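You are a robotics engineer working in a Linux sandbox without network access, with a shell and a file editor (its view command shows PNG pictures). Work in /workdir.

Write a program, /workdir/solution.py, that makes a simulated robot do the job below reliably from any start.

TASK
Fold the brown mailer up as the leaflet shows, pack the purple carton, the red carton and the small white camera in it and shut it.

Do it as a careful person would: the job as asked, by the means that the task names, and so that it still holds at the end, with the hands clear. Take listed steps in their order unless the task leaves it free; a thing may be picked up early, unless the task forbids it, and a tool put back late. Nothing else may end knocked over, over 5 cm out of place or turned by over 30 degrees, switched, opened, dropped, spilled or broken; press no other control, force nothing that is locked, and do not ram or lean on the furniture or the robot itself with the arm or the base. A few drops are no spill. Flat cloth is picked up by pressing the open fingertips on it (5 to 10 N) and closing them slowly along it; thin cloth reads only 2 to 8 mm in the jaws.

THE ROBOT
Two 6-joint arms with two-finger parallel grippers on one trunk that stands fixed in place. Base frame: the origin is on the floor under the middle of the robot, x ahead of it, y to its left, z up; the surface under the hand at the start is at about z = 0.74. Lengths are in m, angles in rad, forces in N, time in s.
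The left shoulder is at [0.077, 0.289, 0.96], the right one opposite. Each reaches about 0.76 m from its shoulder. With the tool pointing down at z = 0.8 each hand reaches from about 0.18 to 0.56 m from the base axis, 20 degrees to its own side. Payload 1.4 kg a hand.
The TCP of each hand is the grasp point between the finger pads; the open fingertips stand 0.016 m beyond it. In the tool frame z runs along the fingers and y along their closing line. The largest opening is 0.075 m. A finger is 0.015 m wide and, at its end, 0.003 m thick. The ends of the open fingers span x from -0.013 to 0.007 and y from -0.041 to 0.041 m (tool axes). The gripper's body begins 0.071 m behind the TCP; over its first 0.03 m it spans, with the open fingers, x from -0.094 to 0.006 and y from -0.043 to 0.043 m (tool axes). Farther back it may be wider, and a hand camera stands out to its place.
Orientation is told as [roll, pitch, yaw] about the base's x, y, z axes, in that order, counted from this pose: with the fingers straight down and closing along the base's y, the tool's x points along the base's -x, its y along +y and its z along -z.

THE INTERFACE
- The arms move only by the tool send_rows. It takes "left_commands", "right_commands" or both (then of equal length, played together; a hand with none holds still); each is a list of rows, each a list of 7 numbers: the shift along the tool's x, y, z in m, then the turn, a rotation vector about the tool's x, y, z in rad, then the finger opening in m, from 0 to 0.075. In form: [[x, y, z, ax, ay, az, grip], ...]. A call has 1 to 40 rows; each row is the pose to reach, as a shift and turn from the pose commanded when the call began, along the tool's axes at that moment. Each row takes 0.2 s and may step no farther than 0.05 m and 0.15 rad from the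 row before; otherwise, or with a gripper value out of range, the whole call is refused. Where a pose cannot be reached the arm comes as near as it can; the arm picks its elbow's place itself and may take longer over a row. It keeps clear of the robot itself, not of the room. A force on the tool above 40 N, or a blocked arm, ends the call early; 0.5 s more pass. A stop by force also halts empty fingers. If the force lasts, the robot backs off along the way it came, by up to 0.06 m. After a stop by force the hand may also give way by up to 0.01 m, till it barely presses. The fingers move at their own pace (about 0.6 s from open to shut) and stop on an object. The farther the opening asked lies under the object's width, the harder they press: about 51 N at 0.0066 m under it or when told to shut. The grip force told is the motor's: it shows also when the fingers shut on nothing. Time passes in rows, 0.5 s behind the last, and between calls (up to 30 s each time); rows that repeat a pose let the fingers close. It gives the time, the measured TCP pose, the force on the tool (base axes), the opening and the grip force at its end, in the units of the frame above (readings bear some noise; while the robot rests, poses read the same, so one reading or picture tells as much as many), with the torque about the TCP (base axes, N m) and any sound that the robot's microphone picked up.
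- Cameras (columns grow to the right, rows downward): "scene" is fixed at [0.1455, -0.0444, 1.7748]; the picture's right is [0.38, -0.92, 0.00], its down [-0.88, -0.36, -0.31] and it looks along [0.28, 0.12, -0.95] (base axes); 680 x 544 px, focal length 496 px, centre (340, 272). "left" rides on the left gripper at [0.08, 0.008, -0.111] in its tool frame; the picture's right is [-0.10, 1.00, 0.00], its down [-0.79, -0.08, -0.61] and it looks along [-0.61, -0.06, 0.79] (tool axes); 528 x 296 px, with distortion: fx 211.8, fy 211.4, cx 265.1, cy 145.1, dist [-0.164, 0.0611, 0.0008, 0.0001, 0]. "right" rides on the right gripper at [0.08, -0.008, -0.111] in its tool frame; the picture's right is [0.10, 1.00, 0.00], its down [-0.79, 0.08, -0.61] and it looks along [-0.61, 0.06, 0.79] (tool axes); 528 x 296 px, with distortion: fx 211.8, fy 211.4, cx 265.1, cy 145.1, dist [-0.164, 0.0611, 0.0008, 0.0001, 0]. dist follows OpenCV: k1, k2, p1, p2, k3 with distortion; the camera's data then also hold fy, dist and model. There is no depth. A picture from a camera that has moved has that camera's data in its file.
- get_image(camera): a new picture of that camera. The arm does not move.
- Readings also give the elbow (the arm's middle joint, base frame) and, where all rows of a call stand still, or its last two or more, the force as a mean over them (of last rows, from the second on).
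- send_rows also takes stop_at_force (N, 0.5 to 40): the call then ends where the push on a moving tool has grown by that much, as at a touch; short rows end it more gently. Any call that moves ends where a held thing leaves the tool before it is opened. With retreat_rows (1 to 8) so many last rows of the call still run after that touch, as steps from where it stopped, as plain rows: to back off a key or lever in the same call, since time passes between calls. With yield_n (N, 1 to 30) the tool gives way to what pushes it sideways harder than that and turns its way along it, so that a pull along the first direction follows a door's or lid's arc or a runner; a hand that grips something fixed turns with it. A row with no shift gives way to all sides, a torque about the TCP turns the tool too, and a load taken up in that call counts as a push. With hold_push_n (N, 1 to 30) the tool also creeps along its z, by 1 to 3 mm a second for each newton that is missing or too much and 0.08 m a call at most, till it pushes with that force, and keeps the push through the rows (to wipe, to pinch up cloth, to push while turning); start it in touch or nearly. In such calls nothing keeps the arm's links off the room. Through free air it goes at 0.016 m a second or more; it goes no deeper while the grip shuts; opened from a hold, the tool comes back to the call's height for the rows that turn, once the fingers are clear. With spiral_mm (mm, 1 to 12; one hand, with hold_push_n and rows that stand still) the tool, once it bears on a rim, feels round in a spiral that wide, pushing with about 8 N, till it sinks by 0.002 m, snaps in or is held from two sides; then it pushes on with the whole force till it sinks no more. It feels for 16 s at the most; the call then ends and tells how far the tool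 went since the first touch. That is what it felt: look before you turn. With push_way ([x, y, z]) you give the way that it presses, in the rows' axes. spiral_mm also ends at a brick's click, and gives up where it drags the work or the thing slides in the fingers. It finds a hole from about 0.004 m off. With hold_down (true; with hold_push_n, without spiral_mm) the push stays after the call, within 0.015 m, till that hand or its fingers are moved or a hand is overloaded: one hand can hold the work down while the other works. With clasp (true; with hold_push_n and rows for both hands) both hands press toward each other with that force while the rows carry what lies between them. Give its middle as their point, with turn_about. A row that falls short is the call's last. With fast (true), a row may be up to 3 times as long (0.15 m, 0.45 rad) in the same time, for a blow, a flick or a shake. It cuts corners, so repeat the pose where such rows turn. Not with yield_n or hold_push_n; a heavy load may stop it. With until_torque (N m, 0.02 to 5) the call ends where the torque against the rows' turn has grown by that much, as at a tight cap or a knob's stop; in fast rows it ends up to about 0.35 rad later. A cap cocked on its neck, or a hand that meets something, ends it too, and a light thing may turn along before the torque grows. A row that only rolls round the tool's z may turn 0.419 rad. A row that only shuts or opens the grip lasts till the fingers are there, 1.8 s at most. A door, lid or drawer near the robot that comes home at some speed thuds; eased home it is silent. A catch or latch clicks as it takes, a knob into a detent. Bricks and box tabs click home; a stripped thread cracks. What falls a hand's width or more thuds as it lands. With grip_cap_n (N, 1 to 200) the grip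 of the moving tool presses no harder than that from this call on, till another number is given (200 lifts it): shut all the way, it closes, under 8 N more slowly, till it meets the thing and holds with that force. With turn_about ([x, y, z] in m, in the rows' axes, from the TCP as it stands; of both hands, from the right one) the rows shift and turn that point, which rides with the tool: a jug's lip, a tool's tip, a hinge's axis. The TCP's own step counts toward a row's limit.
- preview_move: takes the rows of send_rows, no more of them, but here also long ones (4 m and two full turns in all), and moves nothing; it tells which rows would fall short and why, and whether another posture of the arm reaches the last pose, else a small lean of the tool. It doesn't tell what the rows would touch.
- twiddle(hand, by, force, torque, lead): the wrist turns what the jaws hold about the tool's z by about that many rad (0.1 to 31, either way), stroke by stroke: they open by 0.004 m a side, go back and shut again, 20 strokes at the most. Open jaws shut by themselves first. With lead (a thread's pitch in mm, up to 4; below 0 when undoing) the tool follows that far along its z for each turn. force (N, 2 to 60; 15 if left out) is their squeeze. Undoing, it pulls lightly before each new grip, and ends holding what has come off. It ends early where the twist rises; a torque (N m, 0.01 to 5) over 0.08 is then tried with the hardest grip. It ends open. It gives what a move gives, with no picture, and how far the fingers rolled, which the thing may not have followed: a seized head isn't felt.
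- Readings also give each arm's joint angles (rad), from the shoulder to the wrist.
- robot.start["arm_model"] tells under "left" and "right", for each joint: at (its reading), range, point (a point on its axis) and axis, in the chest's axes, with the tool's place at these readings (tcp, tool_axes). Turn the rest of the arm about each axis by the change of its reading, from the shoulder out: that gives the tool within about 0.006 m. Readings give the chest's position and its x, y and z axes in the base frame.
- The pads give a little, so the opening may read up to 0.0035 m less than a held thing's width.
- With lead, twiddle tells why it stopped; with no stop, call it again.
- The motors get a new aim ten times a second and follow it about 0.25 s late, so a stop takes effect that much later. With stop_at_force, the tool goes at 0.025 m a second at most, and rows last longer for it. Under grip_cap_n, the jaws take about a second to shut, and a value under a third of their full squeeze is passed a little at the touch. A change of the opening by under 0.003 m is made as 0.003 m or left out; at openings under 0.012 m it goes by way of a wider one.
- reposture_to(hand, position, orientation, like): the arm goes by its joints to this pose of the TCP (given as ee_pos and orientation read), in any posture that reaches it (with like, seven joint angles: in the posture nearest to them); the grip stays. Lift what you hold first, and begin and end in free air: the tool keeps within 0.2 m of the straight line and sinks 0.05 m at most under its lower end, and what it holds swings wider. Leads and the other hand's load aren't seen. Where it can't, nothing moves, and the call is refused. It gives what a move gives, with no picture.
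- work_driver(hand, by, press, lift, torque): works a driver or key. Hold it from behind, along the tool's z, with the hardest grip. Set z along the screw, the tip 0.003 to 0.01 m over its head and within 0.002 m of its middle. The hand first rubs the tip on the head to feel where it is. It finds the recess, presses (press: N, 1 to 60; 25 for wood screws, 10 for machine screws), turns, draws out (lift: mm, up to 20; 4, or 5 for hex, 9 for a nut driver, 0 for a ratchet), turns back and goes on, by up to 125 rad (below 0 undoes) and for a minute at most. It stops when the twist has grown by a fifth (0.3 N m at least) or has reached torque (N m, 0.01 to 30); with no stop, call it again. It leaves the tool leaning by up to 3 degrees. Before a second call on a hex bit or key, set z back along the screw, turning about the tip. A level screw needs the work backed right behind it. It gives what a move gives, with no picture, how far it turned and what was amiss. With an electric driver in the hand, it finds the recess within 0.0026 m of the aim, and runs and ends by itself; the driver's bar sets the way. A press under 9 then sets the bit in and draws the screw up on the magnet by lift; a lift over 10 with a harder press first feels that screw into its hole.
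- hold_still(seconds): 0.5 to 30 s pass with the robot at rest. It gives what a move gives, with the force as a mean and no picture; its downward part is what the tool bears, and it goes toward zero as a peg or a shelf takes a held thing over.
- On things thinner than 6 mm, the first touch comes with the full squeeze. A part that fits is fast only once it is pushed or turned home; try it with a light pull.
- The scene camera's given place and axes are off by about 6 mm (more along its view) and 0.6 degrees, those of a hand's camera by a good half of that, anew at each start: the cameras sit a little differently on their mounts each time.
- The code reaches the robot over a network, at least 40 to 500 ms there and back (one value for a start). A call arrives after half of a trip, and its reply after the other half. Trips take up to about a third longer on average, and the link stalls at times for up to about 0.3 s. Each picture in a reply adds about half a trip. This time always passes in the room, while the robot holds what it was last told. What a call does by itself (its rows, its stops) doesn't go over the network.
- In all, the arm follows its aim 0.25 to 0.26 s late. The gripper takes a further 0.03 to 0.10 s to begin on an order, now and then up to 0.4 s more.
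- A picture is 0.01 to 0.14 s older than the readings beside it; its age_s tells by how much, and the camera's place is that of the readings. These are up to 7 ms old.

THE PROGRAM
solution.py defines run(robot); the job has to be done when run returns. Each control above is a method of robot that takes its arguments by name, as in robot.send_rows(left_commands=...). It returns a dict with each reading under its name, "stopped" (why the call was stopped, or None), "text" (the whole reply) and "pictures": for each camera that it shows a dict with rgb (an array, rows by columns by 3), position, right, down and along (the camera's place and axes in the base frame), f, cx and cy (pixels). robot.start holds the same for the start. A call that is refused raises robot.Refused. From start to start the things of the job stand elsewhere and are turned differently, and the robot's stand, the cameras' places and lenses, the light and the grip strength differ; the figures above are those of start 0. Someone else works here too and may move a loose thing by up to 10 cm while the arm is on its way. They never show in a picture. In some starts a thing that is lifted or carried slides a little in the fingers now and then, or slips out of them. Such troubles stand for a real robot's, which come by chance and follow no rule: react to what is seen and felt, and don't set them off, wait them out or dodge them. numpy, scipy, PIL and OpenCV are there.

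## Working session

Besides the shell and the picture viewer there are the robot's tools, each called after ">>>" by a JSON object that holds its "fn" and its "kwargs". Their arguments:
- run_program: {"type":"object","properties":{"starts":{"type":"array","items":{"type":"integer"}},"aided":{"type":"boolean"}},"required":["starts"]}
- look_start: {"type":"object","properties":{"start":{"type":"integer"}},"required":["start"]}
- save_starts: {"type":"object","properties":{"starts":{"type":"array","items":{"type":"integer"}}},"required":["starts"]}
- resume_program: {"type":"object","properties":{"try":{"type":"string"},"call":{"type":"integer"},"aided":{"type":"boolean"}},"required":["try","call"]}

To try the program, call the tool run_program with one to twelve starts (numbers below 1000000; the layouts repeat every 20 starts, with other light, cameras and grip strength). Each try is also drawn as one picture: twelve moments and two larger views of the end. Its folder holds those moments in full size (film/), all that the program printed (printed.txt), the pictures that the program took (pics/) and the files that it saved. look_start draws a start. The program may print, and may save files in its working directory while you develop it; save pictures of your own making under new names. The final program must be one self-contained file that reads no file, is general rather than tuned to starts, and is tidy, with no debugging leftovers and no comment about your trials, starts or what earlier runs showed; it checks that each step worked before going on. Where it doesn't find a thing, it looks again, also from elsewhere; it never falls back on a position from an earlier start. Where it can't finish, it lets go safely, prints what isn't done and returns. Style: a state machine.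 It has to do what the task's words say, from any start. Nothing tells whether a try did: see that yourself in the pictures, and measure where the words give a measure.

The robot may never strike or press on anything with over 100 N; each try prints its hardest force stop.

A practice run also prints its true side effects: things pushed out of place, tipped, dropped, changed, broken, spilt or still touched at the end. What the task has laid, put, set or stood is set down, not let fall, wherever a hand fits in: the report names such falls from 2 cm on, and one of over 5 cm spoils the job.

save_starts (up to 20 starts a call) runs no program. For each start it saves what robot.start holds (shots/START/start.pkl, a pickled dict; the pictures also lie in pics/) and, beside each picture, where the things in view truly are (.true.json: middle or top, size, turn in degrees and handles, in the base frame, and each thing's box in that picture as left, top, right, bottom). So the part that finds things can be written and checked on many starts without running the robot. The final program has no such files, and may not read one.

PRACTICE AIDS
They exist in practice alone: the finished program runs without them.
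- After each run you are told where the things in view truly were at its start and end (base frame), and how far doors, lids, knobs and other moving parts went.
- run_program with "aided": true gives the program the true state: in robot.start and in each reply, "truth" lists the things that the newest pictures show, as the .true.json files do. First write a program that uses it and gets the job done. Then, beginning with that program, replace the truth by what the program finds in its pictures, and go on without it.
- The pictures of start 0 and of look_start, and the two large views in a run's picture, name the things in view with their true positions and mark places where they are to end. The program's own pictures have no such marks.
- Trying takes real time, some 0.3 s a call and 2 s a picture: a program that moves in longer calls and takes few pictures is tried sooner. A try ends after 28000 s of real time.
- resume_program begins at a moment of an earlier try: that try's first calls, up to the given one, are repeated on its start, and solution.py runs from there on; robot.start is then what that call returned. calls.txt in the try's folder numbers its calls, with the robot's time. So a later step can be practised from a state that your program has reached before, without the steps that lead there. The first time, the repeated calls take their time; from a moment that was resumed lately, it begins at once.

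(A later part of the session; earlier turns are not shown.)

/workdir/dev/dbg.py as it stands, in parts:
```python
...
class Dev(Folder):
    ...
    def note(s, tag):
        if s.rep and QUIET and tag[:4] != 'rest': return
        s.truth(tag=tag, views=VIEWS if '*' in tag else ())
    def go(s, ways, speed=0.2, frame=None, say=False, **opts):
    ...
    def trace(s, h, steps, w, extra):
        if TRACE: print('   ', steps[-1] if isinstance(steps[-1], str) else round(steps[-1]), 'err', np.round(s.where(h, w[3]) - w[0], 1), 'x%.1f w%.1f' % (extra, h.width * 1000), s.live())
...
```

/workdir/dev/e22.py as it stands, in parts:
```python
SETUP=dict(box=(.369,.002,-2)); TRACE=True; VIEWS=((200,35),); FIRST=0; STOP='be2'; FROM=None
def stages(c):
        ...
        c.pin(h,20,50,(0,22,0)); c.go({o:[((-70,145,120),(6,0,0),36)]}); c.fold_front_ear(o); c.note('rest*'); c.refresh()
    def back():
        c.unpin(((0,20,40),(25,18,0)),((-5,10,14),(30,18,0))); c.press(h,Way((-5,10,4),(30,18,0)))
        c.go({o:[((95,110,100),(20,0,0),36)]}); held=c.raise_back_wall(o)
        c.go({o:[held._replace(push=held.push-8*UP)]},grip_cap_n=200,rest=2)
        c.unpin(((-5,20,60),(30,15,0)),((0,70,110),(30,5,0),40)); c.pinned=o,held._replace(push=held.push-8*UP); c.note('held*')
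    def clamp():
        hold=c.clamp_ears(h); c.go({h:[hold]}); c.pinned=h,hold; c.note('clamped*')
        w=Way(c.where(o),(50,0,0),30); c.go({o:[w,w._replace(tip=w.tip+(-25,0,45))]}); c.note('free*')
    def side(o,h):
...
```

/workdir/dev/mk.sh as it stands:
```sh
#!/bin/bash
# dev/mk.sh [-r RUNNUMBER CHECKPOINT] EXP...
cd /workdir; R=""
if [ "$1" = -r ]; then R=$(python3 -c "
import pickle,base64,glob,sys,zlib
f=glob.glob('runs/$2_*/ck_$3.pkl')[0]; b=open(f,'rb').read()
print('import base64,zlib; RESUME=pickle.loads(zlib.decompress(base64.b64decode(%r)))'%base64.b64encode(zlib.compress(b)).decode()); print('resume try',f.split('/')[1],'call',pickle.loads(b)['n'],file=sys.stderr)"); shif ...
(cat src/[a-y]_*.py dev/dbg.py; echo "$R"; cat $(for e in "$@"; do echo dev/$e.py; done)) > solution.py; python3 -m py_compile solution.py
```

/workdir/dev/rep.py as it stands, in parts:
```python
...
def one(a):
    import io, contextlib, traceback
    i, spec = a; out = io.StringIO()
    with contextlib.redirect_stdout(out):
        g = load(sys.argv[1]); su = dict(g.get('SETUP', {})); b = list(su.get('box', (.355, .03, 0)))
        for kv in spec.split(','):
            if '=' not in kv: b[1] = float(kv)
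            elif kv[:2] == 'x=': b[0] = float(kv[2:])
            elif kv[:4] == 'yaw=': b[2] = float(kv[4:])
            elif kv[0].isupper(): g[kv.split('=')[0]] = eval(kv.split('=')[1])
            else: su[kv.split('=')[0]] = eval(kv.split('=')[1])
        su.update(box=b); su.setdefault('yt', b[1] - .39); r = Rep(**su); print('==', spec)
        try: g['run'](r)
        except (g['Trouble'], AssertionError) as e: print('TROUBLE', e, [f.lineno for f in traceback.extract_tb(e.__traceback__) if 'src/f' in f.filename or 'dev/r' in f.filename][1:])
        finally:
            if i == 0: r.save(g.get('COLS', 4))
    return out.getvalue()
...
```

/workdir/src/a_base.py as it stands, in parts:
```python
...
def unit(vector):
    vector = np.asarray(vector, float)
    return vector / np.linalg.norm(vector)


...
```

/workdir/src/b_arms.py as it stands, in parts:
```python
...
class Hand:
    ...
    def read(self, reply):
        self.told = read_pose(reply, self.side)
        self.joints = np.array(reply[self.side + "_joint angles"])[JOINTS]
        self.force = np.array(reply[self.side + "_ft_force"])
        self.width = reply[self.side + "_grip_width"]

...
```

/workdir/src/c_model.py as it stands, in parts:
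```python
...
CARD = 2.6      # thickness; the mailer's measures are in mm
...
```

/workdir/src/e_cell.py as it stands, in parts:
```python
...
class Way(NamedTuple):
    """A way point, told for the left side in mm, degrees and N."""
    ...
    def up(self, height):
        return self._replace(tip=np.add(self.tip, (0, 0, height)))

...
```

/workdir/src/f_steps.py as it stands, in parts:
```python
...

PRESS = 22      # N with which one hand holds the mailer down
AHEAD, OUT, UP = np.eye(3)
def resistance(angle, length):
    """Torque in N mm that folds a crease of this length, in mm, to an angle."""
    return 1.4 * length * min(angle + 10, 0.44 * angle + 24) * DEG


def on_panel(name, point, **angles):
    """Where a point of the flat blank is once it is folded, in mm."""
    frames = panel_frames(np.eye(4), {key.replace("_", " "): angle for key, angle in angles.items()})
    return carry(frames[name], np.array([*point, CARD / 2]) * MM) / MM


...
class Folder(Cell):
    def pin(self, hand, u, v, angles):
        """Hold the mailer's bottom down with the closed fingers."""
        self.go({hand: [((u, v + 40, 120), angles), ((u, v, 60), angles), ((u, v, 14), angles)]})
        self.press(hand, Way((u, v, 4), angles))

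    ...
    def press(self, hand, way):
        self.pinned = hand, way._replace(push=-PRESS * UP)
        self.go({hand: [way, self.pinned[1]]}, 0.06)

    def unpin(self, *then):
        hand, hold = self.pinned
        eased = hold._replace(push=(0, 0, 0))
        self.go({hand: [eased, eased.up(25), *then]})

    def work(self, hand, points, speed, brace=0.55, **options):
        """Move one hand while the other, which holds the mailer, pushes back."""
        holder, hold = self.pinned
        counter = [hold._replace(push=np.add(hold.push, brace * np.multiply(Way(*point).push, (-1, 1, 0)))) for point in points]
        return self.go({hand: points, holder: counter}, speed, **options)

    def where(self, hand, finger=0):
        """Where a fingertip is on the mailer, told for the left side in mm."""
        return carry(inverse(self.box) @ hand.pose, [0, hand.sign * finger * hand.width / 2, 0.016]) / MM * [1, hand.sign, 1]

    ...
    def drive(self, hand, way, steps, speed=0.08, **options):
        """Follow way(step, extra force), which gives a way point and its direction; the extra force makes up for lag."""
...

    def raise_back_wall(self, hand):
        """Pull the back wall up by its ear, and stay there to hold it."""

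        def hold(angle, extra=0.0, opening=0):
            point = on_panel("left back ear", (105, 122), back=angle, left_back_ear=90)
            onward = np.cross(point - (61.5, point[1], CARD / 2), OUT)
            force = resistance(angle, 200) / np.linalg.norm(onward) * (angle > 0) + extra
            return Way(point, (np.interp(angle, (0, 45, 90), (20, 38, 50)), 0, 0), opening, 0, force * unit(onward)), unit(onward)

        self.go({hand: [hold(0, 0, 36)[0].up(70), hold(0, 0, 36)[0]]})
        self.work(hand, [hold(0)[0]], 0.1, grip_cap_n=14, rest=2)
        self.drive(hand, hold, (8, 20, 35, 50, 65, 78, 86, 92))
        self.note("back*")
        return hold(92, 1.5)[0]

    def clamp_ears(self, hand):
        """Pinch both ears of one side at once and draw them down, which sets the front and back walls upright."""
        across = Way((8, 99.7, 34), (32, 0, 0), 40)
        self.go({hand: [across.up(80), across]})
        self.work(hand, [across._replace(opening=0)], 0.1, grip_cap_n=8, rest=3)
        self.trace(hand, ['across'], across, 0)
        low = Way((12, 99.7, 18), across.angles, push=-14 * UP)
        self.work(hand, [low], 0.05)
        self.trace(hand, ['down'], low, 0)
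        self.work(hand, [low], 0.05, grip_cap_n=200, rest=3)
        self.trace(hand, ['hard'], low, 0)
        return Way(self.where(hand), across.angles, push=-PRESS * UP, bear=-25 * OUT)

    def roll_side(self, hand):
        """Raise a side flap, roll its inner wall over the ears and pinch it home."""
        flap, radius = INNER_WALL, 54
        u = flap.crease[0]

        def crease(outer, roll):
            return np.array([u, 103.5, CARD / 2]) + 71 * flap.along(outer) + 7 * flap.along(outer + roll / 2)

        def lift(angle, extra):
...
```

View /workdir/runs/035_start11/film.png

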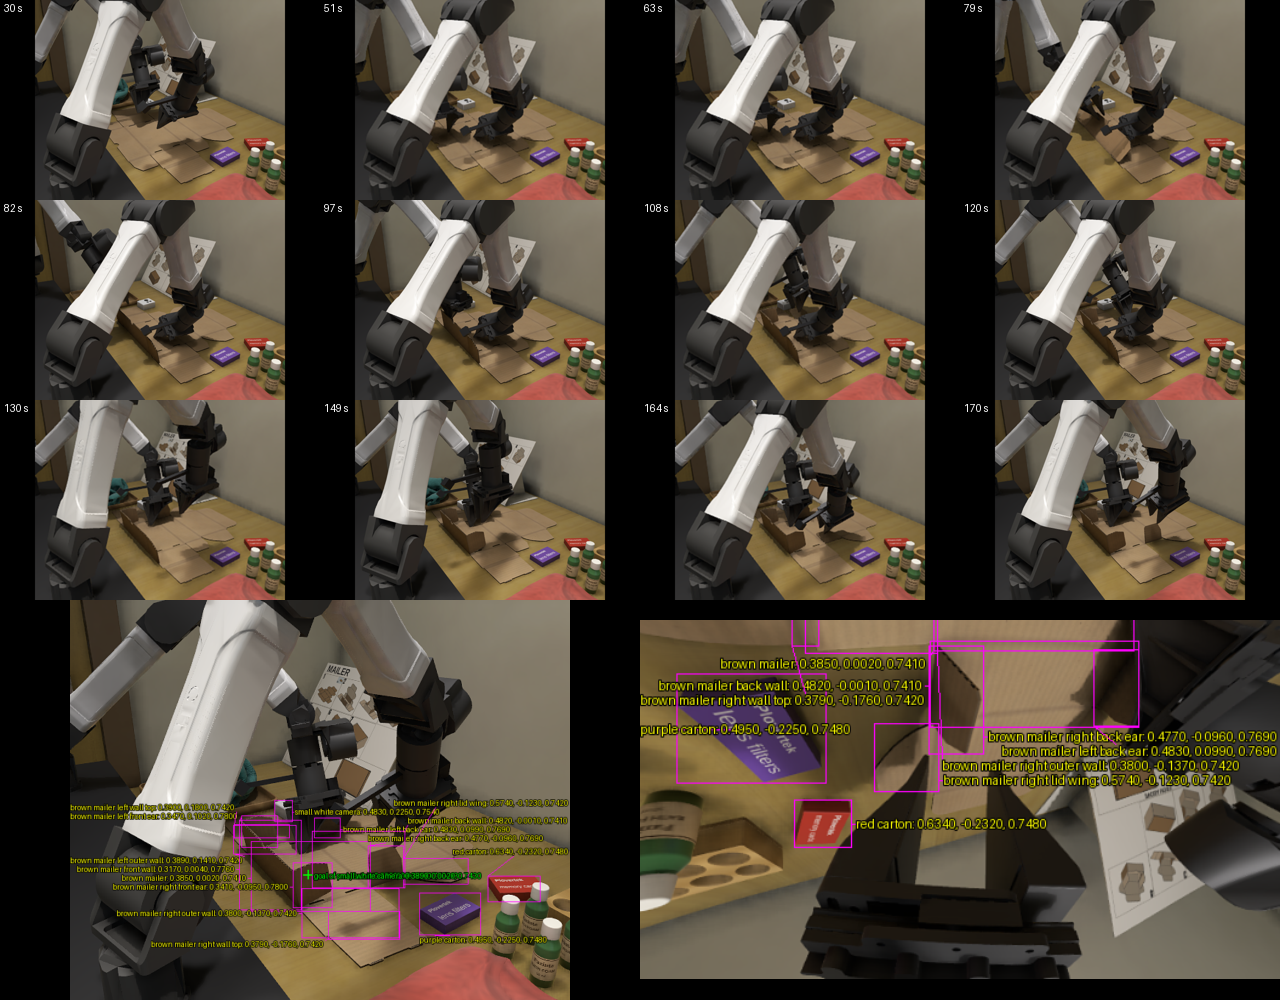

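```bash
cd /workdir && cat dev/q.sh; cat dev/st.py | head -50; cat dev/e20.py
```

```text
#!/bin/bash
# static queries: dev/q.sh <<EOF ... (st.py preloaded)
cd /workdir; (echo "import sys; sys.path.insert(0,'/workdir/dev'); from st import *"; cat) > tmp/q_$$.py; python3 tmp/q_$$.py; rm tmp/q_$$.py
"""Static clearance checks: from st import *;  clear(y, L=(tip,angles,opening,finger,push), R=..., angles={})"""
import sys; sys.path.insert(0, '/workdir/dev')
from rep import *
import rep as _r
g = _r.load(); stance = g['stance']
CH = {h: Chain(ST['arm_model'][h], np.array([0, 0, .96])) for h in SIDES}
def parts(h, q, w):
    ch = CH[h]; P, A, T = ch.points, ch.axes, ch.tool; L = ch.links(q); tool = L[-1] @ T
    o = {'fore': carry(L[2], cyl((P[2] + P[3]) / 2 + [0, 0, .03], P[3] - P[2], .035, .13)), 'j4': carry(L[3], cyl(P[3], A[3], .032, .035)), 'j5': carry(L[3], cyl(P[4] + unit(P[4] - P[5]) * [1, 1, 0] * .03, A[4], .03, .03))}
    for n, p in BODY.items(): o[n] = carry(tool, p * MM)
    for sg in (1, -1): o['fin' + ('+' if sg * SIDES[h] > 0 else '-')] = carry(tool, (FING[1] * MM + [0, w / 2, 0]) * [1, sg, 1])
    return o
def ik(h, box, st):
    T, w, push = stance(box, SIDES[h], *st); ch = CH[h]
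    q = ch.solve(pose([.3, SIDES[h] * .2, .93], DOWN), ch.at); T0 = ch.forward(q); d = gap(T0, T)
    for f in (.34, .67, 1):
        q = ch.solve(T0 @ nudge(d * f), q)
        if q is None: return None
    qc = q + ch.jacobian(q)[1].T @ push / (KP / 1.1)
    return q, qc, w
def room(y, xt):
    yt = y - .39
    return {'shelf': boxpts((-.075, .17), (-.44, .44), (.8, .855)), 'shirts': boxpts((xt - .115, xt + .115), (yt - .095, yt + .095), (.74, .782)), 'bottles': boxpts((xt + .127, xt + .215), (yt - .043, yt + .103), (.74, .824)),
            'tray': boxpts((xt - .123, xt + .123), (yt + .677, yt + .94), (.74, .775)), 'teal': boxpts((xt - .06, xt + .08), (yt + .72, yt + .9), (.74, .84)), 'leaflet': np.array([[xt + a, yt + b, c] for a, c in ((.28, .74), (.43, .995), (.43, .74)) for b in (.51, .94)])}
def dist(A, B, cut=.06):
    d = max((A.min(0) - B.max(0)).max(), (B.min(0) - A.max(0)).max())
    return d if d > cut else hulldist(A, B)
def clear(y, L=None, R=None, angles=None, x=.369, xt=.303, skip=()):
    """Smallest spare margin in mm (joint margin counts 200 mm/rad over 0.06) and what sets it."""
    box = on_table(x, y, 0); S = {}; res = []
    for h, st in (('left', L), ('right', R)):
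        if st is None: continue
        s = ik(h, box, st)
        if s is None: return -99, h + ' no IK'
        q, qc, w = s; m = np.minimum(q - CH[h].range[:, 0], CH[h].range[:, 1] - q); res.append(((m.min() - .06) * 200, f'{h[0]} j{m.argmin() + 1}'))
        S[h] = (parts(h, q, w), parts(h, qc, w)); obs = room(y, xt)
        if angles is not None:
            F = panel_frames(box, {n: angles.get(n, angles.get(n.split(' ', 1)[-1], 0)) for n in PANELS})
            obs.update({n: carry(F[n], [[*p, z] for p in PANELS[n][3] for z in (0, CARD * MM)]) for n in PANELS if n not in skip})
        for a, A in S[h][0].items():
            if 'fin' not in a: res.append((A[:, 2].min() * 1000 - 750, f'{h[0]}{a}~table'))
            res += [(dist(A, B) * 1000 - (8 if b not in PANELS else 2), f'{h[0]}{a}~{b}') for b, B in obs.items()]
    if len(S) == 2:
        for k in (0, 1):
            res += [(dist(A, B) * 1000 - (25 if {a, b} & {'j4', 'j5', 'fore'} else 10), f'l{a}~r{b}') for a, A in S['left'][k].items() for b, B in S['right'][k].items()]
    m, n = min(res); return round(m), n
def show(tag, ys=(-.055, .04, .135), **k): print(tag, *['%4d %-16s' % clear(y, **k) for y in ys])
SETUP=dict(box=(.369,.002,-2)); TRACE=True; VIEWS=()
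def run(robot):
    c=Dev(robot); h,o=c.both; A=(22,0,0)
    c.begin(); c.go({h:[((-12,220,110),(12,0,0),60)],o:[((0,150,150),(0,20,0),0)]}); c.pin(o,0,15,(0,35,0))
    c.truth('left','right'); c.refresh(); print(c.prise(h,INNER_WALL)); c.note('set'); c.refresh()
    c.roll_side(h); c.ck('down')
    for w in (9,6):
        c.mv(h,[((-12,100,18),A,w,0,(0,-2.7,0))],tag='w%d'%w,rest=2,grip_cap_n=15)
    c.mv(h,[((-12,100,22),A,40,0,(0,0,0))],tag='open',rest=2)
    c.mv(h,[((-12,100,22),A,75),((-12,100,110),A,75)],tag='free'); c.note('free')
```

```bash
cd /workdir && python3 - <<'EOF'
p='src/f_steps.py'; s=open(p).read()
a=s.index('    def raise_back_wall('); b=s.index('    def roll_side(')
s=s[:a]+'''    def raise_back_wall(self, hand):
        """Pull the back wall up by its ear, and stay there to hold it."""

        def hold(angle, extra=0.0, opening=0):
            point = on_panel("left back ear", (108, 134), back=angle, left_back_ear=90)
            onward = np.cross(point - (61.5, point[1], CARD / 2), OUT)
            force = (resistance(angle, 200) + 60) / np.linalg.norm(onward) * (angle > 0) + extra
            return Way(point, (np.interp(angle, (0, 45, 90), (10, 32, 50)), 0, 0), opening, 0, force * unit(onward)), unit(onward)

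        self.go({hand: [hold(0, 0, 36)[0].up(70), hold(0, 0, 36)[0]]})
        self.work(hand, [hold(0)[0]], 0.1, grip_cap_n=GRIP, rest=2)
        self.drive(hand, hold, (8, 20, 35, 50, 65, 78, 86, 92))
        self.note("back*")
        return hold(92, 1.5)[0]

    def clamp_ears(self, hand):
        """Pinch both ears of one side at once and draw them down, which sets the front and back walls upright."""
        across = Way((0, 99.7, 30), (26, 0, 0), 40)
        self.go({hand: [across.up(80), across]})
        self.work(hand, [across._replace(opening=0)], 0.1, grip_cap_n=8, rest=3)
        self.trace(hand, ['across'], across, 0)
        low = Way((4, 99.7, 16), across.angles, push=-14 * UP)
        self.work(hand, [low], 0.05)
        self.trace(hand, ['down'], low, 0)
        self.work(hand, [low], 0.05, grip_cap_n=200, rest=3)
        self.trace(hand, ['hard'], low, 0)
        return Way(self.where(hand), across.angles, push=-PRESS * UP, bear=-25 * OUT)

'''+s[b:]
s=s.replace('PRESS = 22 ','GRIP = 10\nPRESS = 22 ')
open(p,'w').write(s)
p='dev/e22.py'; s=open(p).read()
a=s.index('    def back():'); b=s.index('    def clamp():')
s=s[:a]+'''    def back():
        if c.rep and FROM=='back': c.pin(h,20,50,(0,22,0)); c.go({o:[((60,150,120),(15,10,0),36)]})
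        c.unpin(((15,30,60),(0,20,-10)),((5,20,80),(0,20,-90)),((0,15,14),(0,35,-90))); c.press(h,Way((0,15,4),(0,35,-90)))
        c.go({o:[((100,110,105),(10,0,0),36)]}); held=c.raise_back_wall(o)
        c.go({o:[held._replace(push=held.push-8*UP)]},grip_cap_n=200,rest=2)
        c.unpin(((-10,30,70),(10,20,-90)),((-20,80,115),(26,8,-45),40)); c.pinned=o,held._replace(push=held.push-8*UP); c.note('held*')
'''+s[b:]
open(p,'w').write(s)
EOF
A="angles={'front':79.5;'front ear':93;'back ear':95}"
sed -i "s/else: su\[kv.split('=')\[0\]\] = eval(kv.split('=')\[1\])/else: su[kv.split('=')[0]] = eval(kv.split('=')[1].replace(';', ','))/" dev/rep.py
python3 dev/rep.py e22 "0.002,x=.385,yaw=0,FROM='back',STOP='clamp',$A" | cut -c1-230
```

```text
== 0.002,x=.385,yaw=0,FROM='back',STOP='clamp',angles={'front':79.5;'front ear':93;'back ear':95}
-- back
    20 err [ 1.9  1.4 -5.8] x0.7 w2.4     box 384 1 z-0 yaw -1 | back=14[-0..14] rBE=90[89..95] | Rtip-/rBE:10 Rfin-/rBE:6 Rtip+/rBE:33 Rfin+/rBE:38
    50 err [-4.2  2.7 -4.3] x0.1 w2.6     box 383 1 z-0 yaw -1 | back=43[14..43] | Rtip-/rBE:6 Rfin-/rBE:8 Rtip+/rBE:28 Rfin+/rBE:43
    78 err [ 0.5  3.1 -2.3] x0.1 w2.5     box 382 1 z-0 yaw -2 | back=64[43..64] | Rtip-/rBE:6 Rfin-/rBE:3 Rtip+/rBE:5 Rfin+/rBE:5
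    92 err [ 0.8  3.1 -0.3] x0.1 w2.5     box 382 0 z-0 yaw -2 | back=74[64..74] | Rtip-/rBE:4 Rfin-/rBE:3 Rtip+/rBE:3 Rfin+/rBE:3 !Rcam~shelf=12
back*     box 382 0 z-0 yaw -2 |  | 
held*     box 381 1 z-0 yaw -2 | back=81[74..82] | Rtip-/rBE:8 Rfin-/rBE:3 Rtip+/rBE:4 Rfin+/rBE:12 Lj5/tuck:0 Rfin-/rFE:15 !Rcam~shelf=0 !Rbrk~shelf=0 !Lrail~Rj5=18
-- clamp
    across err [ 0.1 -0.   0. ] x0.0 w2.7     box 380 1 z-0 yaw -2 | lFE=89 lBE=88[88..95] | Rfin-/rFE:13 Rtip-/rBE:7 Rfin-/rBE:3 Rtip+/rBE:2 Rfin+/rBE:8 Lfin+/lFE:7 Lfin-/lFE:6 Lfin+/lBE:2 Lfin-/lBE:2 !Rcam~shelf=0 !Rbrk~shelf=0
    down err [-2.6 -0.6  2.6] x0.0 w3.0     box 379 1 z-0 yaw -2 |  | Lfin+/lFE:9 Lfin-/lFE:7 Rfin-/rFE:20 Lfin+/lBE:9 Lfin-/lBE:10 Rtip-/rBE:6 Rfin-/rBE:2 Rtip+/rBE:2 Rfin+/rBE:7 Ltip-/lFE:7 !Rcam~shelf=0 !Rbrk~shelf=0
    hard err [-2.5 -0.7  1.6] x0.0 w2.9     box 379 1 z-0 yaw -2 |  | Lfin+/lFE:5 Ltip-/lFE:3 Lfin-/lFE:3 Rfin-/rFE:18 Lfin+/lBE:5 Lfin-/lBE:8 Rtip-/rBE:6 Rfin-/rBE:3 Rtip+/rBE:2 Rfin+/rBE:8 Ltip+/lBE:3 !Rcam~shelf=0 !Rbrk~shelf=0
clamped*     box 379 1 z-0 yaw -3 | lFE=87 lBE=86 | Lfin+/lFE:7 Ltip-/lFE:3 Lfin-/lFE:3 Rfin-/rFE:21 Ltip+/lBE:2 Lfin+/lBE:7 Lfin-/lBE:9 Rtip-/rBE:5 Rfin-/rBE:3 Rtip+/rBE:3 Rfin+/rBE:8 !Rcam~shelf=0 !Rbrk~shelf=0 !Lcam~shelf=1
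free*     box 377 1 z-0 yaw -3 | lFE=84 lBE=82 rFE=92[91..106] | Lfin+/lFE:8 Ltip-/lFE:5 Lfin-/lFE:4 Rfin-/rFE:17 Lfin+/lBE:8 Lfin-/lBE:11 Rtip-/rBE:1 Rfin+/rBE:1 !Lcam~shelf=1 !Rcam~shelf=0 !Rbrk~shelf=4
```

View /workdir/tmp/a.png

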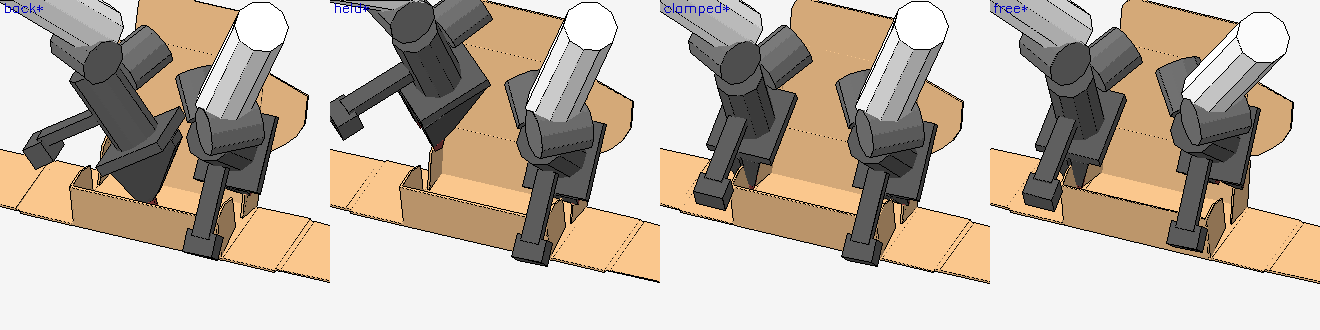

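```bash
cd /workdir && python3 - <<'EOF'
p='src/f_steps.py'; s=open(p).read()
s=s.replace('(108, 134), back=angle','PINCH, back=angle').replace('np.interp(angle, (0, 45, 90), (10, 32, 50))','np.interp(angle, (0, 90), (10, 36))').replace('GRIP = 10','GRIP, PINCH = 12, (108, 143)')
open(p,'w').write(s)
p='dev/e22.py'; s=open(p).read()
s=s.replace("c.go({o:[held._replace(push=held.push-8*UP)]},grip_cap_n=200,rest=2)","held=held._replace(push=(0,0,-10)); c.go({o:[held]},rest=2)").replace("c.pinned=o,held._replace(push=held.push-8*UP)","c.pinned=o,held")
s=s.replace("c.unpin(((-10,30,70),(10,20,-90)),((-20,80,115),(26,8,-45),40))","c.unpin(((-10,40,80),(10,20,-90)),((-20,100,115),(26,8,-45),40))").replace("w=Way(c.where(o),(50,0,0),30)","w=Way(c.where(o),(36,0,0),30)")
open(p,'w').write(s)
EOF
A="angles={'front':79.5;'front ear':93;'back ear':95}"
python3 dev/rep.py e22 "0.002,x=.39,yaw=0,FROM='back',STOP='clamp',$A" "0.04,x=.39,yaw=0,GRIP=25,FROM='back',STOP='clamp',$A" | cut -c1-200
```

```text
== 0.002,x=.39,yaw=0,FROM='back',STOP='clamp',angles={'front':79.5;'front ear':93;'back ear':95}
-- back
    20 err [ 2.1  0.1 -5. ] x0.6 w2.5     box 390 2 z-0 yaw -0 | back=15[-0..15] rBE=90[90..95] | Rtip-/rBE:5 Rfin-/rBE:2 Rtip+/rBE:12 Rfin+/rBE:15
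    50 err [-2.9  0.7 -3.9] x0.1 w2.5     box 389 2 z-0 yaw -0 | back=45[15..45] | Rtip-/rBE:6 Rtip+/rBE:5
    78 err [4.9 1.2 0.5] x0.8 w2.6     box 389 1 z-0 yaw -1 | back=63[45..63] | Rtip-/rBE:6 Rtip+/rBE:7 Rfin-/rBE:5 Rfin+/rBE:3
    92 err [-4.9  1.4 -1.9] x0.1 w2.4     box 389 1 z-0 yaw -1 | back=82[63..82] | Rtip-/rBE:28 Rfin-/rBE:21 Rtip+/rBE:11 Rfin+/rBE:10 Lj5/tuck:0
back*     box 389 1 z-0 yaw -1 |  | 
held*     box 389 1 z-0 yaw -1 | back=85 lid=-3 | Lj5/tuck:0 Rtip-/rBE:6 Rfin-/rBE:3 Rtip+/rBE:9 Rfin+/rBE:9 !Lrail~Rj5=21 !Lfin+~Rj5=23
-- clamp
    across err [ 0.1 -0.   0. ] x0.0 w2.6     box 389 1 z-0 yaw -1 | lFE=89 lBE=89[89..95] | Rtip-/rBE:5 Rfin-/rBE:2 Rtip+/rBE:4 Rfin+/rBE:4 Lfin+/lFE:6 Ltip-/lFE:3 Lfin-/lFE:2 Lfin+/lBE:3 Lfin-/lBE:3
    down err [-3.6 -0.8 -0.8] x0.0 w2.6     box 388 1 z-0 yaw -1 |  | Lfin+/lFE:8 Ltip-/lFE:9 Lfin-/lFE:3 Lfin+/lBE:5 Lfin-/lBE:11 Rtip-/rBE:6 Rfin-/rBE:2 Rtip+/rBE:4 Rfin+/rBE:4 Rfin-/rFE:9 Ltip+/lFE
    hard err [-3.5 -0.8 -1.6] x0.0 w2.6     box 388 1 z-0 yaw -1 |  | Lfin+/lFE:2 Ltip-/lFE:2 Lfin-/lFE:1 Rfin-/rFE:7 Lfin+/lBE:2 Lfin-/lBE:5 Rtip-/rBE:4 Rfin-/rBE:1 Rtip+/rBE:3 Rfin+/rBE:3
clamped*     box 388 1 z-0 yaw -1 |  | Lfin+/lFE:8 Ltip-/lFE:5 Lfin-/lFE:3 Rfin-/rFE:9 Lfin+/lBE:4 Lfin-/lBE:5 Rtip-/rBE:5 Rfin-/rBE:2 Rtip+/rBE:3 Rfin+/rBE:3 !Lcam~shelf=4
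free*     box 385 1 z-0 yaw -1 | front=84 back=84 rFE=92[92..101] | Lfin+/lFE:8 Ltip-/lFE:5 Lfin-/lFE:3 Rfin-/rFE:12 Lfin+/lBE:6 Lfin-/lBE:8 Rtip-/rBE:2 Rtip+/rBE:0 Rfin+/rBE:1 Ltip-/lBE:2 !Lcam~shelf
== 0.04,x=.39,yaw=0,GRIP=25,FROM='back',STOP='clamp',angles={'front':79.5;'front ear':93;'back ear':95}
-- back
    20 err [ 3.5  0.1 -7.5] x1.0 w2.4     box 390 40 z-0 yaw -0 | back=14[-0..14] rBE=90[90..95] | Rtip-/rBE:5 Rfin-/rBE:3 Rtip+/rBE:20 Rfin+/rBE:29
    50 err [-3.6  1.5 -5.2] x0.4 w2.5     box 389 39 z-0 yaw -1 | back=44[14..44] | Rtip-/rBE:10 Rfin-/rBE:3 Rtip+/rBE:42 Rfin+/rBE:45
    78 err [ 1.2  1.6 -2.2] x0.4 w2.5     box 388 39 z-0 yaw -1 | back=65[44..65] | Rtip-/rBE:6 Rfin-/rBE:2 Rtip+/rBE:5 Rfin+/rBE:5
    92 err [ 1.1  1.6 -0. ] x0.5 w2.5     box 388 39 z-0 yaw -1 | back=76[65..76] | Rtip-/rBE:4 Rfin-/rBE:2 Rtip+/rBE:4 Rfin+/rBE:3
back*     box 388 39 z-0 yaw -1 |  | 
held*     box 388 39 z-0 yaw -1 | back=80 | Rtip-/rBE:4 Rfin-/rBE:2 Rtip+/rBE:2 Rfin+/rBE:2 !Lrail~Rj5=17 !Lfin+~Rj5=18 !Lfin-~Rj5=24
-- clamp
    across err [ 0.1  0.7 -0.1] x0.0 w2.5     box 388 39 z-0 yaw -1 | lFE=89[89..93] | Rtip-/rBE:4 Rfin-/rBE:2 Rtip+/rBE:2 Rfin+/rBE:3 Lfin+/lFE:9 Ltip-/lFE:4 Lfin-/lFE:4 Ltip+/lFE:0
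    down err [ -3.3 -15.3  10.6] x0.0 w4.0     box 387 39 z-0 yaw -1 | front=81 lFE=103[89..103] lBE=111[94..111] | Ltip+/lFE:4 Lfin+/lFE:8 Ltip-/lFE:4 Lfin-/lFE:7 Rtip-/rBE:4 Rfin-/rBE:1 Rtip+/rBE:3 
    hard err [ -3.2 -17.8   9. ] x0.0 w4.2     box 388 39 z-0 yaw -1 | lFE=105 lBE=114 | Ltip+/lFE:2 Lfin+/lFE:16 Lfin-/lFE:13 Lfin-/lBE:15 Rtip-/rBE:4 Rfin-/rBE:2 Rtip+/rBE:3 Rfin+/rBE:3
clamped*     box 387 39 z-0 yaw -1 |  | Lfin+/lFE:22 Lfin-/lFE:18 Lfin-/lBE:14 Rtip-/rBE:4 Rfin-/rBE:2 Rtip+/rBE:2 Rfin+/rBE:3 !Lcam~shelf=10
free*     box 387 39 z-0 yaw -1 | lFE=103 rFE=92[92..100] | Lfin+/lFE:23 Lfin-/lFE:18 Lfin-/lBE:9 Rfin+/rBE:1 Rfin-/rFE:5 !Lcam~shelf=10
```

```bash
cd /workdir && python3 - <<'EOF'
p='src/f_steps.py'; s=open(p).read()
a=s.index('    def raise_back_wall('); b=s.index('    def roll_side(')
s=s[:a]+'''    def raise_back_wall(self, hand):
        """Pull the back wall up by its ear, and stay there to hold it."""

        def hold(angle, extra=0.0, opening=0):
            point = on_panel("left back ear", (106, 143), back=angle, left_back_ear=90)
            onward = np.cross(point - (61.5, point[1], CARD / 2), OUT)
            force = (resistance(angle, 200) + 60) / np.linalg.norm(onward) * (angle > 0) + extra
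            slip = np.clip(angle - 45, 0, 50) / 50 * np.array([5, 0, -9])      # the ear pivots above the fingertips
            return Way(point + slip, (np.interp(angle, (0, 90), (10, 34)), 0, 0), opening, 0, force * unit(onward)), unit(onward)

        self.go({hand: [hold(0, 0, 36)[0].up(70), hold(0, 0, 36)[0]]})
        self.work(hand, [hold(0)[0]], 0.1, grip_cap_n=GRIP, rest=2)
        self.drive(hand, hold, (8, 20, 35, 50, 65, 78, 88, 96))
        self.note("back*")
        return hold(96)[0]._replace(push=(-1, 0, -10))

    def clamp_ears(self, hand):
        """Pinch both ears of one side at once and draw them down, which sets the front and back walls upright."""
        across = Way((-5, 98, 32), (24, 0, 0), 40)
        self.go({hand: [across.up(80), across]})
        self.work(hand, [across._replace(opening=0)], 0.1, grip_cap_n=LIGHT, rest=5)
        self.trace(hand, ['across'], across, 0)
        for tip in ((0, 99.7, 24), (4, 99.7, 16)):
            low = Way(tip, across.angles, push=(2, 0, -8))
            self.work(hand, [low], 0.05, 0)
            self.trace(hand, ['down'], low, 0)
        self.work(hand, [low], 0.05, 0, grip_cap_n=200, rest=3)
        self.trace(hand, ['hard'], low, 0)
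        return Way(self.where(hand), across.angles, push=-14 * UP)

'''+s[b:]
s=s.replace('GRIP, PINCH = 12, (108, 143)','GRIP, LIGHT = 12, 4')
open(p,'w').write(s)
p='dev/e22.py'; s=open(p).read()
s=s.replace("held=held._replace(push=(0,0,-10)); c.go","c.go")
s=s.replace("c.unpin(((-10,40,80),(10,20,-90)),((-20,100,115),(26,8,-45),40))","c.unpin(((-10,55,90),(5,30,-90)),((-20,110,118),(20,15,-55),40))").replace("w=Way(c.where(o),(36,0,0),30)","w=Way(c.where(o),(34,0,0),30)").replace("(-25,0,45)","(-10,0,60)")
open(p,'w').write(s)
EOF
A="angles={'front':79.5;'front ear':93;'back ear':95}"
python3 dev/rep.py e22 "0.002,x=.385,yaw=-1,FROM='back',STOP='side1',$A" "0.04,x=.39,yaw=0,FROM='back',STOP='clamp',$A" | sed 's/[LR]\(tip\|fin\)[+-]\/[lr][BF]E:[0-9]\+ \?//g' | cut -c1-200
```

```text
== 0.002,x=.385,yaw=-1,FROM='back',STOP='side1',angles={'front':79.5;'front ear':93;'back ear':95}
-- back
    20 err [ 2.7  0.  -4.3] x0.6 w2.5     box 385 2 z-0 yaw -1 | back=15[-0..15] rBE=90[90..95] | 
    50 err [-0.9  0.5 -2.2] x0.5 w2.5     box 384 2 z-0 yaw -1 | back=43[15..43] | 
    78 err [0.7 0.4 6.4] x1.1 w2.5     box 384 2 z-0 yaw -1 | back=64[43..64] | 
    96 err [-9.7  0.6  2.2] x0.4 w2.5     box 384 2 z-0 yaw -1 | back=86[64..86] lid=-8[-8..0] | Lj5/tuck:1 
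back*     box 384 2 z-0 yaw -1 |  | 
held*     box 385 2 z-0 yaw -1 |  | Lj5/tuck:1
-- clamp
    across err [-0.1  0.1 -0.1] x0.0 w2.9     box 385 2 z-0 yaw -1 |  | 
    down err [-2.7 -0.5  3.9] x0.0 w2.6     box 384 2 z-0 yaw -2 | front=81 back=82[82..86] lid=-6 lFE=90 | 
    down err [-6.8 -5.  11.2] x0.0 w3.1     box 384 2 z-0 yaw -2 | lFE=94[90..94] lBE=100[95..100] | 
    hard err [-6.8 -4.8 10.6] x0.0 w2.9     box 384 2 z-0 yaw -2 |  | 
clamped*     box 384 2 z-0 yaw -2 |  | 
free*     box 384 1 z-0 yaw -2 | rFE=91[91..106] | 
-- side1
touch 2.0 [-10.9 251.6   2.4] [-11.3 187.7   3.4] 63.91618731314229     box 375 1 z1 yaw 2 | front
  rocked [-11.8 245.3  29.3] [-11.  188.1   5.7] 0.06195321218857106     box 375 1 z1 yaw 2 | rinne
touch 2.0 [-11.2 249.2   2.6] [-11.7 185.7   3.4] 63.506978835144     box 367 3 z0 yaw 3 | front
  rocked [-12.6 238.9  36.9] [-11.3 185.4   6.6] 0.06148316882158704     box 367 4 z0 yaw 3 | rinne
set     box 366 5 z-0 yaw 3 | rtop=-3 rinner=3[3..31] | Rtip-/rinner:20 Rtip+/rinner:17 base/lFE:1 base/rFE:1
    25 err [ 1.1 -3.7  1.2] x-0.4 w50.4     box 356 8 z-0 yaw 7 |  | base/lFE:1 base/rFE:1 !Lcam~shelf=5
    52 err [ 1.1 -2.7  1.3] x-0.8 w40.3     box 355 8 z-0 yaw 7 |  | base/lFE:1 base/rFE:1 !Lcam~shelf=5
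    78 err [ 0.1 -2.   0.8] x-1.2 w30.2     box 355 8 z-0 yaw 7 |  | base/lFE:1 base/rFE:1 !Lcam~shelf=5
    105 err [-0.3 -1.3  0.4] x-1.3 w22.0     box 355 8 z-0 yaw 8 |  | base/lFE:0 base/rFE:0 !Lcam~shelf=5
raised*     box 354 9 z-0 yaw 8 |  | base/lFE:0 base/rFE:0 !Lcam~shelf=5
    62 err [-0.6 -4.4  2.4] x-0.7 w0.0     box 353 9 z-0 yaw 8 |  | base/lFE:0 base/rFE:0 !Lcam~shelf=5
    96 err [-1.1 -2.8  1.2] x-1.1 w30.0     box 353 9 z-0 yaw 8 |  | base/lFE:0 !Lcam~shelf=5
    123 err [-1.4 -0.6 -0.9] x-1.3 w55.0     box 352 9 z-0 yaw 8 |  | !Lcam~shelf=5
    147 err [-2.9  1.8 -4. ] x-1.6 w71.9     box 352 9 z-0 yaw 8 |  | !Lcam~shelf=5
    172 err [-3.6  2.2 -4.3] x-2.0 w70.0     box 352 10 z-0 yaw 8 |  | !Lcam~shelf=5
flat*     box 352 10 z-0 yaw 8 |  | 
    200 err [-10.6   7.  -10.8] x-1.5 w61.0     box 352 10 z-0 yaw 8 |  | !Lcam~shelf=5
    230 err [-1.  -8.2  1.4] x-1.1 w42.0     box 351 10 z-0 yaw 8 |  | !Lcam~shelf=6
half*     box 351 10 z-0 yaw 8 |  | 
    243 err [-2.4 -9.  -0.3] x0.0 w31.6     box 351 10 z-0 yaw 8 | rFE=94 | !Lcam~shelf=6
    252 err [ -0.7 -11.6   1.4] x0.0 w24.4     box 351 10 z-0 yaw 9 |  | !Lcam~shelf=7
    260 err [  1.  -14.    2.7] x0.0 w18.0     box 350 10 z-0 yaw 9 | rFE=96 | !Lcam~shelf=7
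    266 err [  2.3 -15.7   3.5] x0.0 w13.3     box 350 10 z-0 yaw 9 | rFE=98 | !Lcam~shelf=7
    270 err [  3.5 -16.9   4.1] x0.0 w10.1     box 350 10 z-0 yaw 9 |  | !Lcam~shelf=7
down*     box 350 10 z-0 yaw 9 |  | 
== 0.04,x=.39,yaw=0,FROM='back',STOP='clamp',angles={'front':79.5;'front ear':93;'back ear':95}
-- back
    20 err [ 3.7  0.1 -7.2] x1.0 w2.5     box 390 40 z-0 yaw -0 | back=13[-0..13] rBE=90[90..95] | 
    50 err [-3.   2.6 -3.4] x0.5 w2.6     box 387 39 z-0 yaw -1 | back=41[13..41] | 
    78 err [2.4 2.2 6.5] x1.3 w2.6     box 387 39 z-0 yaw -1 | back=59[41..59] | 
    96 err [-6.6  1.9  4.6] x1.2 w2.6     box 387 39 z-0 yaw -1 | back=81[59..81] | Lj5/tuck:0
back*     box 387 39 z-0 yaw -1 |  | 
held*     box 388 39 z-0 yaw -1 | back=86[81..86] lid=-8[-8..-1] | Lj5/tuck:1 !Lfin-~Rj5=24
-- clamp
    across err [-0.1  0.1 -0.1] x0.0 w3.0     box 388 39 z-0 yaw -1 |  | 
    down err [-3.4 -0.8  4.6] x0.0 w2.6     box 387 39 z-0 yaw -2 |  | 
    down err [-7.7 -5.6 11.8] x0.0 w3.2     box 388 39 z-0 yaw -2 | lFE=94[90..94] lBE=100[95..100] | 
    hard err [-7.6 -5.4 11.2] x0.0 w3.0     box 388 39 z-0 yaw -2 |  | 
clamped*     box 388 39 z-0 yaw -2 |  | 
free*     box 388 38 z-0 yaw -1 | rFE=91[91..105] | 
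```

```bash
cd /workdir && python3 - <<'EOF'
p='src/f_steps.py'; s=open(p).read()
a=s.index('        for tip in ((0, 99.7, 24)'); b=s.index('    def roll_side(')
s=s[:a]+'''        for tip, push in (((0, 99.7, 24), 8), ((2, 99.7, 20), 16), ((4, 99.7, 18), 24)):
            low = Way(tip, across.angles, push=(push / 6, 0, -push))
            self.work(hand, [low], 0.05, 0)
            self.trace(hand, ['down'], low, 0)
        self.work(hand, [low], 0.05, 0, grip_cap_n=200, rest=3)
        self.trace(hand, ['hard'], low, 0)
        return Way(self.where(hand), across.angles, push=-14 * UP)

'''+s[b:]
s=s.replace('GRIP, LIGHT = 12, 4','GRIP, LIGHT = 12, 10')
open(p,'w').write(s)
p='dev/e22.py'; s=open(p).read()
s=s.replace("((5,20,80),(0,20,-90)),((0,15,14),(0,35,-90))); c.press(h,Way((0,15,4),(0,35,-90)))","((5,20,80),(10,20,-90)),((0,20,14),(14,32,-90))); c.press(h,Way((0,20,4),(14,32,-90)))")
s=s.replace("c.go({o:[held]},rest=2)","c.go({o:[held]},rest=2); c.trace(o,['pressed'],held,0); c.go({o:[held]},rest=2,grip_cap_n=200)").replace("((-10,55,90),(5,30,-90)),((-20,110,118),(20,15,-55),40)","((-10,60,90),(14,30,-90)),((-20,115,118),(20,15,-55),40)").replace("STOP='be2'","STOP='clamp'")
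open(p,'w').write(s)
EOF
A="angles={'front':79.5;'front ear':93;'back ear':95}"
python3 dev/rep.py e22 "0.002,x=.385,yaw=-2,FROM='back',STOP='clamp',$A" "0.04,x=.39,yaw=0,FROM='back',STOP='clamp',$A" | sed 's/[LR]\(tip\|fin\)[+-]\/[lr][BF]E:[0-9]\+ \?//g' | cut -c1-200;  dev/mk.sh -r 035 be2 e22
```

```text
== 0.002,x=.385,yaw=-2,FROM='back',STOP='clamp',angles={'front':79.5;'front ear':93;'back ear':95}
-- back
    20 err [ 2.7  0.1 -4.2] x0.6 w2.5     box 385 2 z-0 yaw -2 | back=15[-0..15] rBE=90[90..95] | 
    50 err [-1.2  0.7 -2.2] x0.4 w2.5     box 384 2 z-0 yaw -2 | back=44[15..44] | 
    78 err [0.5 0.6 6.2] x1.0 w2.5     box 384 2 z-0 yaw -2 | back=64[44..64] | 
    96 err [-9.8  0.8  1.6] x0.2 w2.5     box 384 2 z-0 yaw -2 | back=86[64..86] | 
back*     box 384 2 z-0 yaw -2 |  | 
    pressed err [-9.2  0.7  1. ] x0.0 w2.5     box 384 2 z-0 yaw -2 |  | 
held*     box 385 2 z-0 yaw -2 |  | 
-- clamp
    across err [-0.2  0.1 -0.1] x0.0 w2.6     box 385 2 z-0 yaw -2 |  | 
    down err [-4.4 -0.8  6.4] x0.0 w2.5     box 385 2 z-0 yaw -2 |  | 
    down err [-5.6 -1.   9. ] x0.0 w2.5     box 385 2 z-0 yaw -2 |  | 
    down err [-7.8 -2.9 10.4] x0.0 w2.7     box 385 2 z-0 yaw -3 | lBE=97 | 
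    hard err [-8.  -3.7  9.5] x0.0 w2.8     box 385 2 z-0 yaw -3 |  | 
clamped*     box 385 2 z-0 yaw -3 | lBE=96 | 
free*     box 385 2 z-0 yaw -3 | rFE=91[91..106] | 
== 0.04,x=.39,yaw=0,FROM='back',STOP='clamp',angles={'front':79.5;'front ear':93;'back ear':95}
-- back
    20 err [ 3.6  0.3 -7.2] x1.0 w2.5     box 390 40 z-0 yaw -0 | back=13[-0..13] rBE=90[90..95] | 
    50 err [-2.9  2.  -3.5] x0.5 w2.4     box 388 39 z-0 yaw -1 | back=42[13..42] | Ltip-/base:32 
    78 err [2.  1.6 6.5] x1.3 w2.5     box 388 39 z-0 yaw -1 | back=60[42..60] | 
    96 err [-7.9  1.7  2.8] x0.8 w2.6     box 388 39 z-0 yaw -1 | back=82[60..82] | 
back*     box 388 39 z-0 yaw -1 |  | 
    pressed err [-9.9  2.  -1.3] x0.0 w2.6     box 388 39 z-0 yaw -1 | back=86 | 
held*     box 388 39 z-0 yaw -1 |  | !Lrail~Rj5=25 !Lfin+~Rj5=25
-- clamp
    across err [-0.2  0.1 -0.1] x0.0 w2.8     box 388 39 z-0 yaw -1 |  | 
    down err [-4.3 -0.7  6.2] x0.0 w2.5     box 388 39 z-0 yaw -1 |  | 
    down err [-5.6 -0.9  8.9] x0.0 w2.5     box 388 39 z-0 yaw -1 |  | 
    down err [-7.7 -3.  10.2] x0.0 w2.7     box 389 39 z-0 yaw -1 | lFE=92 lBE=97 | 
    hard err [-8.  -3.8  9.3] x0.0 w2.8     box 389 39 z-0 yaw -1 |  | 
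clamped*     box 389 39 z-0 yaw -1 | lBE=96 | 
free*     box 389 39 z-0 yaw -1 | rFE=91[91..106] | resume try 035_start11 call 146
```

```bash
cd /workdir && A="angles={'front':79.5;'front ear':93;'back ear':95}"
sed -i 's/^SETUP=dict(box=(.369,.002,-2)); TRACE=True; VIEWS=((200,35),)/SETUP=dict(box=(.369,.002,-2)); TRACE=True; VIEWS=((270,5),)/' dev/e22.py
python3 dev/rep.py e22 "0.002,x=.385,yaw=-2,FROM='back',STOP='clamp',$A" | sed 's/[R]\(tip\|fin\)[+-]\/[r][B]E:[0-9]\+ \?//g' | cut -c1-220 | tail -12
```

```text
    96 err [-9.8  0.8  1.6] x0.2 w2.5     box 384 2 z-0 yaw -2 | back=86[64..86] | Rfin-/rFE:7
back*     box 384 2 z-0 yaw -2 |  | 
    pressed err [-9.2  0.7  1. ] x0.0 w2.5     box 384 2 z-0 yaw -2 |  | Rfin-/rFE:8 
held*     box 385 2 z-0 yaw -2 |  | Rfin-/rFE:8 
-- clamp
    across err [-0.2  0.1 -0.1] x0.0 w2.6     box 385 2 z-0 yaw -2 |  | Rfin-/rFE:6 Lfin+/lFE:11 Ltip-/lFE:5 Lfin-/lFE:4
    down err [-4.4 -0.8  6.4] x0.0 w2.5     box 385 2 z-0 yaw -2 |  | Lfin+/lFE:11 Ltip-/lFE:5 Lfin-/lFE:4 Rfin-/rFE:11 Ltip+/lFE:3
    down err [-5.6 -1.   9. ] x0.0 w2.5     box 385 2 z-0 yaw -2 |  | Ltip+/lFE:4 Lfin+/lFE:3 Ltip-/lFE:2 Lfin-/lFE:3 Rfin-/rFE:12 Lfin-/lBE:21
    down err [-7.8 -2.9 10.4] x0.0 w2.7     box 385 2 z-0 yaw -3 | lBE=97 | Ltip+/lFE:4 Lfin+/lFE:3 Ltip-/lFE:3 Lfin-/lFE:8 Rfin-/rFE:11 Lfin-/lBE:30 
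    hard err [-8.  -3.7  9.5] x0.0 w2.8     box 385 2 z-0 yaw -3 |  | Ltip+/lFE:3 Lfin+/lFE:3 Ltip-/lFE:0 Lfin-/lFE:9 Rfin-/rFE:10 Lfin-/lBE:30 
clamped*     box 385 2 z-0 yaw -3 | lBE=96 | Ltip+/lFE:5 Lfin+/lFE:11 Lfin-/lFE:9 Rfin-/rFE:9 Lfin-/lBE:29 Ltip-/lFE:5
free*     box 385 2 z-0 yaw -3 | rFE=91[91..106] | Lfin+/lFE:11 Ltip-/lFE:6 Lfin-/lFE:4 Rfin-/rFE:8 Lfin-/lBE:12 
```

View /workdir/tmp/a.png

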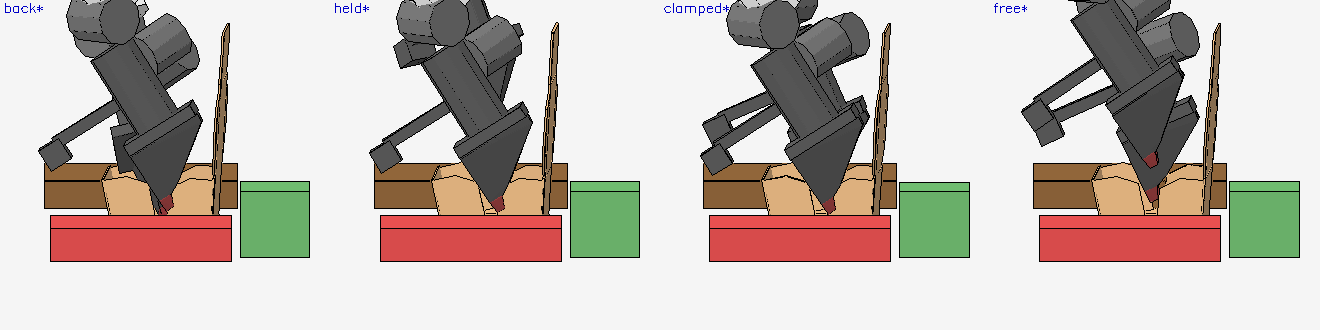

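```bash
cd /workdir && python3 - <<'EOF'
p='src/f_steps.py'; s=open(p).read()
s=s.replace("(106, 143), back=angle","(112, 141), back=angle").replace("np.array([5, 0, -9])","np.array([6, 0, -6])")
s=s.replace("        self.drive(hand, hold, (8, 20, 35, 50, 65, 78, 88, 96))","        self.trace(hand, ['gripped'], hold(0)[0], 0)\n        self.drive(hand, hold, (8, 20, 35, 50, 65, 78, 88, 96))")
open(p,'w').write(s)
EOF
A="angles={'front':79.5;'front ear':93;'back ear':95}"
python3 dev/rep.py e22 "0.002,x=.385,yaw=-2,FROM='back',STOP='clamp',$A" | sed 's/[R]\(tip\|fin\)[+-]\/[r][B]E:[0-9]\+ \?//g' | cut -c1-220 | tail -14; dev/mk.sh -r 035 be2 e22
```

```text
    50 err [-7.8  1.3 -4.2] x-0.1 w2.5     box 384 1 z-0 yaw -3 | back=46[13..46] | 
    78 err [-3.5  1.1  0.8] x-0.6 w2.5     box 384 1 z-0 yaw -3 | back=66[46..66] | 
    96 err [-4.2  0.9  3.9] x-0.6 w2.6     box 384 1 z-0 yaw -3 | back=81[66..81] | 
back*     box 384 1 z-0 yaw -3 |  | 
    pressed err [-12.1   1.6  -5.3] x0.0 w2.6     box 384 1 z-0 yaw -3 | back=90[81..90] | 
held*     box 384 1 z-0 yaw -3 |  | Rfin-/rFE:5 base/lBE:1 base/rBE:1
-- clamp
    across err [-0.2  0.1 -0.1] x0.0 w2.7     box 384 1 z-0 yaw -3 |  | base/rBE:0 Rfin-/rFE:4 Lfin+/lFE:11 Ltip-/lFE:6 Lfin-/lFE:4
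    down err [-4.4 -0.9  6.4] x0.0 w2.5     box 384 1 z-0 yaw -3 |  | Lfin+/lFE:11 Ltip-/lFE:6 Lfin-/lFE:4 Rfin-/rFE:9 Ltip+/lFE:3 
    down err [-6.2 -1.4  9.7] x0.0 w2.5     box 384 1 z-0 yaw -3 |  | Ltip+/lFE:3 Lfin+/lFE:2 Ltip-/lFE:3 Lfin-/lFE:5 Rfin-/rFE:9 Lfin-/lBE:23
    down err [-8.7 -3.5 10.9] x0.0 w2.7     box 384 1 z-0 yaw -3 | lBE=97 | Ltip+/lFE:3 Lfin+/lFE:3 Ltip-/lFE:3 Lfin-/lFE:9 Rfin-/rFE:12 Lfin-/lBE:29 Lj5/tuck:0
    hard err [-9.2 -3.9  9.9] x0.0 w2.8     box 384 1 z-0 yaw -3 |  | Ltip+/lFE:3 Lfin+/lFE:3 Lfin-/lFE:9 Rfin-/rFE:12 Lfin-/lBE:30 Lj5/tuck:0
clamped*     box 384 1 z-0 yaw -3 | lFE=90 lBE=95 | Ltip+/lFE:5 Lfin+/lFE:12 Lfin-/lFE:9 Rfin-/rFE:10 Lj5/tuck:0 Lfin-/lBE:29 Ltip-/lFE:7
free*     box 384 1 z-0 yaw -3 | rFE=91[91..103] | Lfin+/lFE:12 Ltip-/lFE:8 Lfin-/lFE:2 Rfin-/rFE:6 Lfin-/lBE:11 base/lBE:0resume try 035_start11 call 146
```

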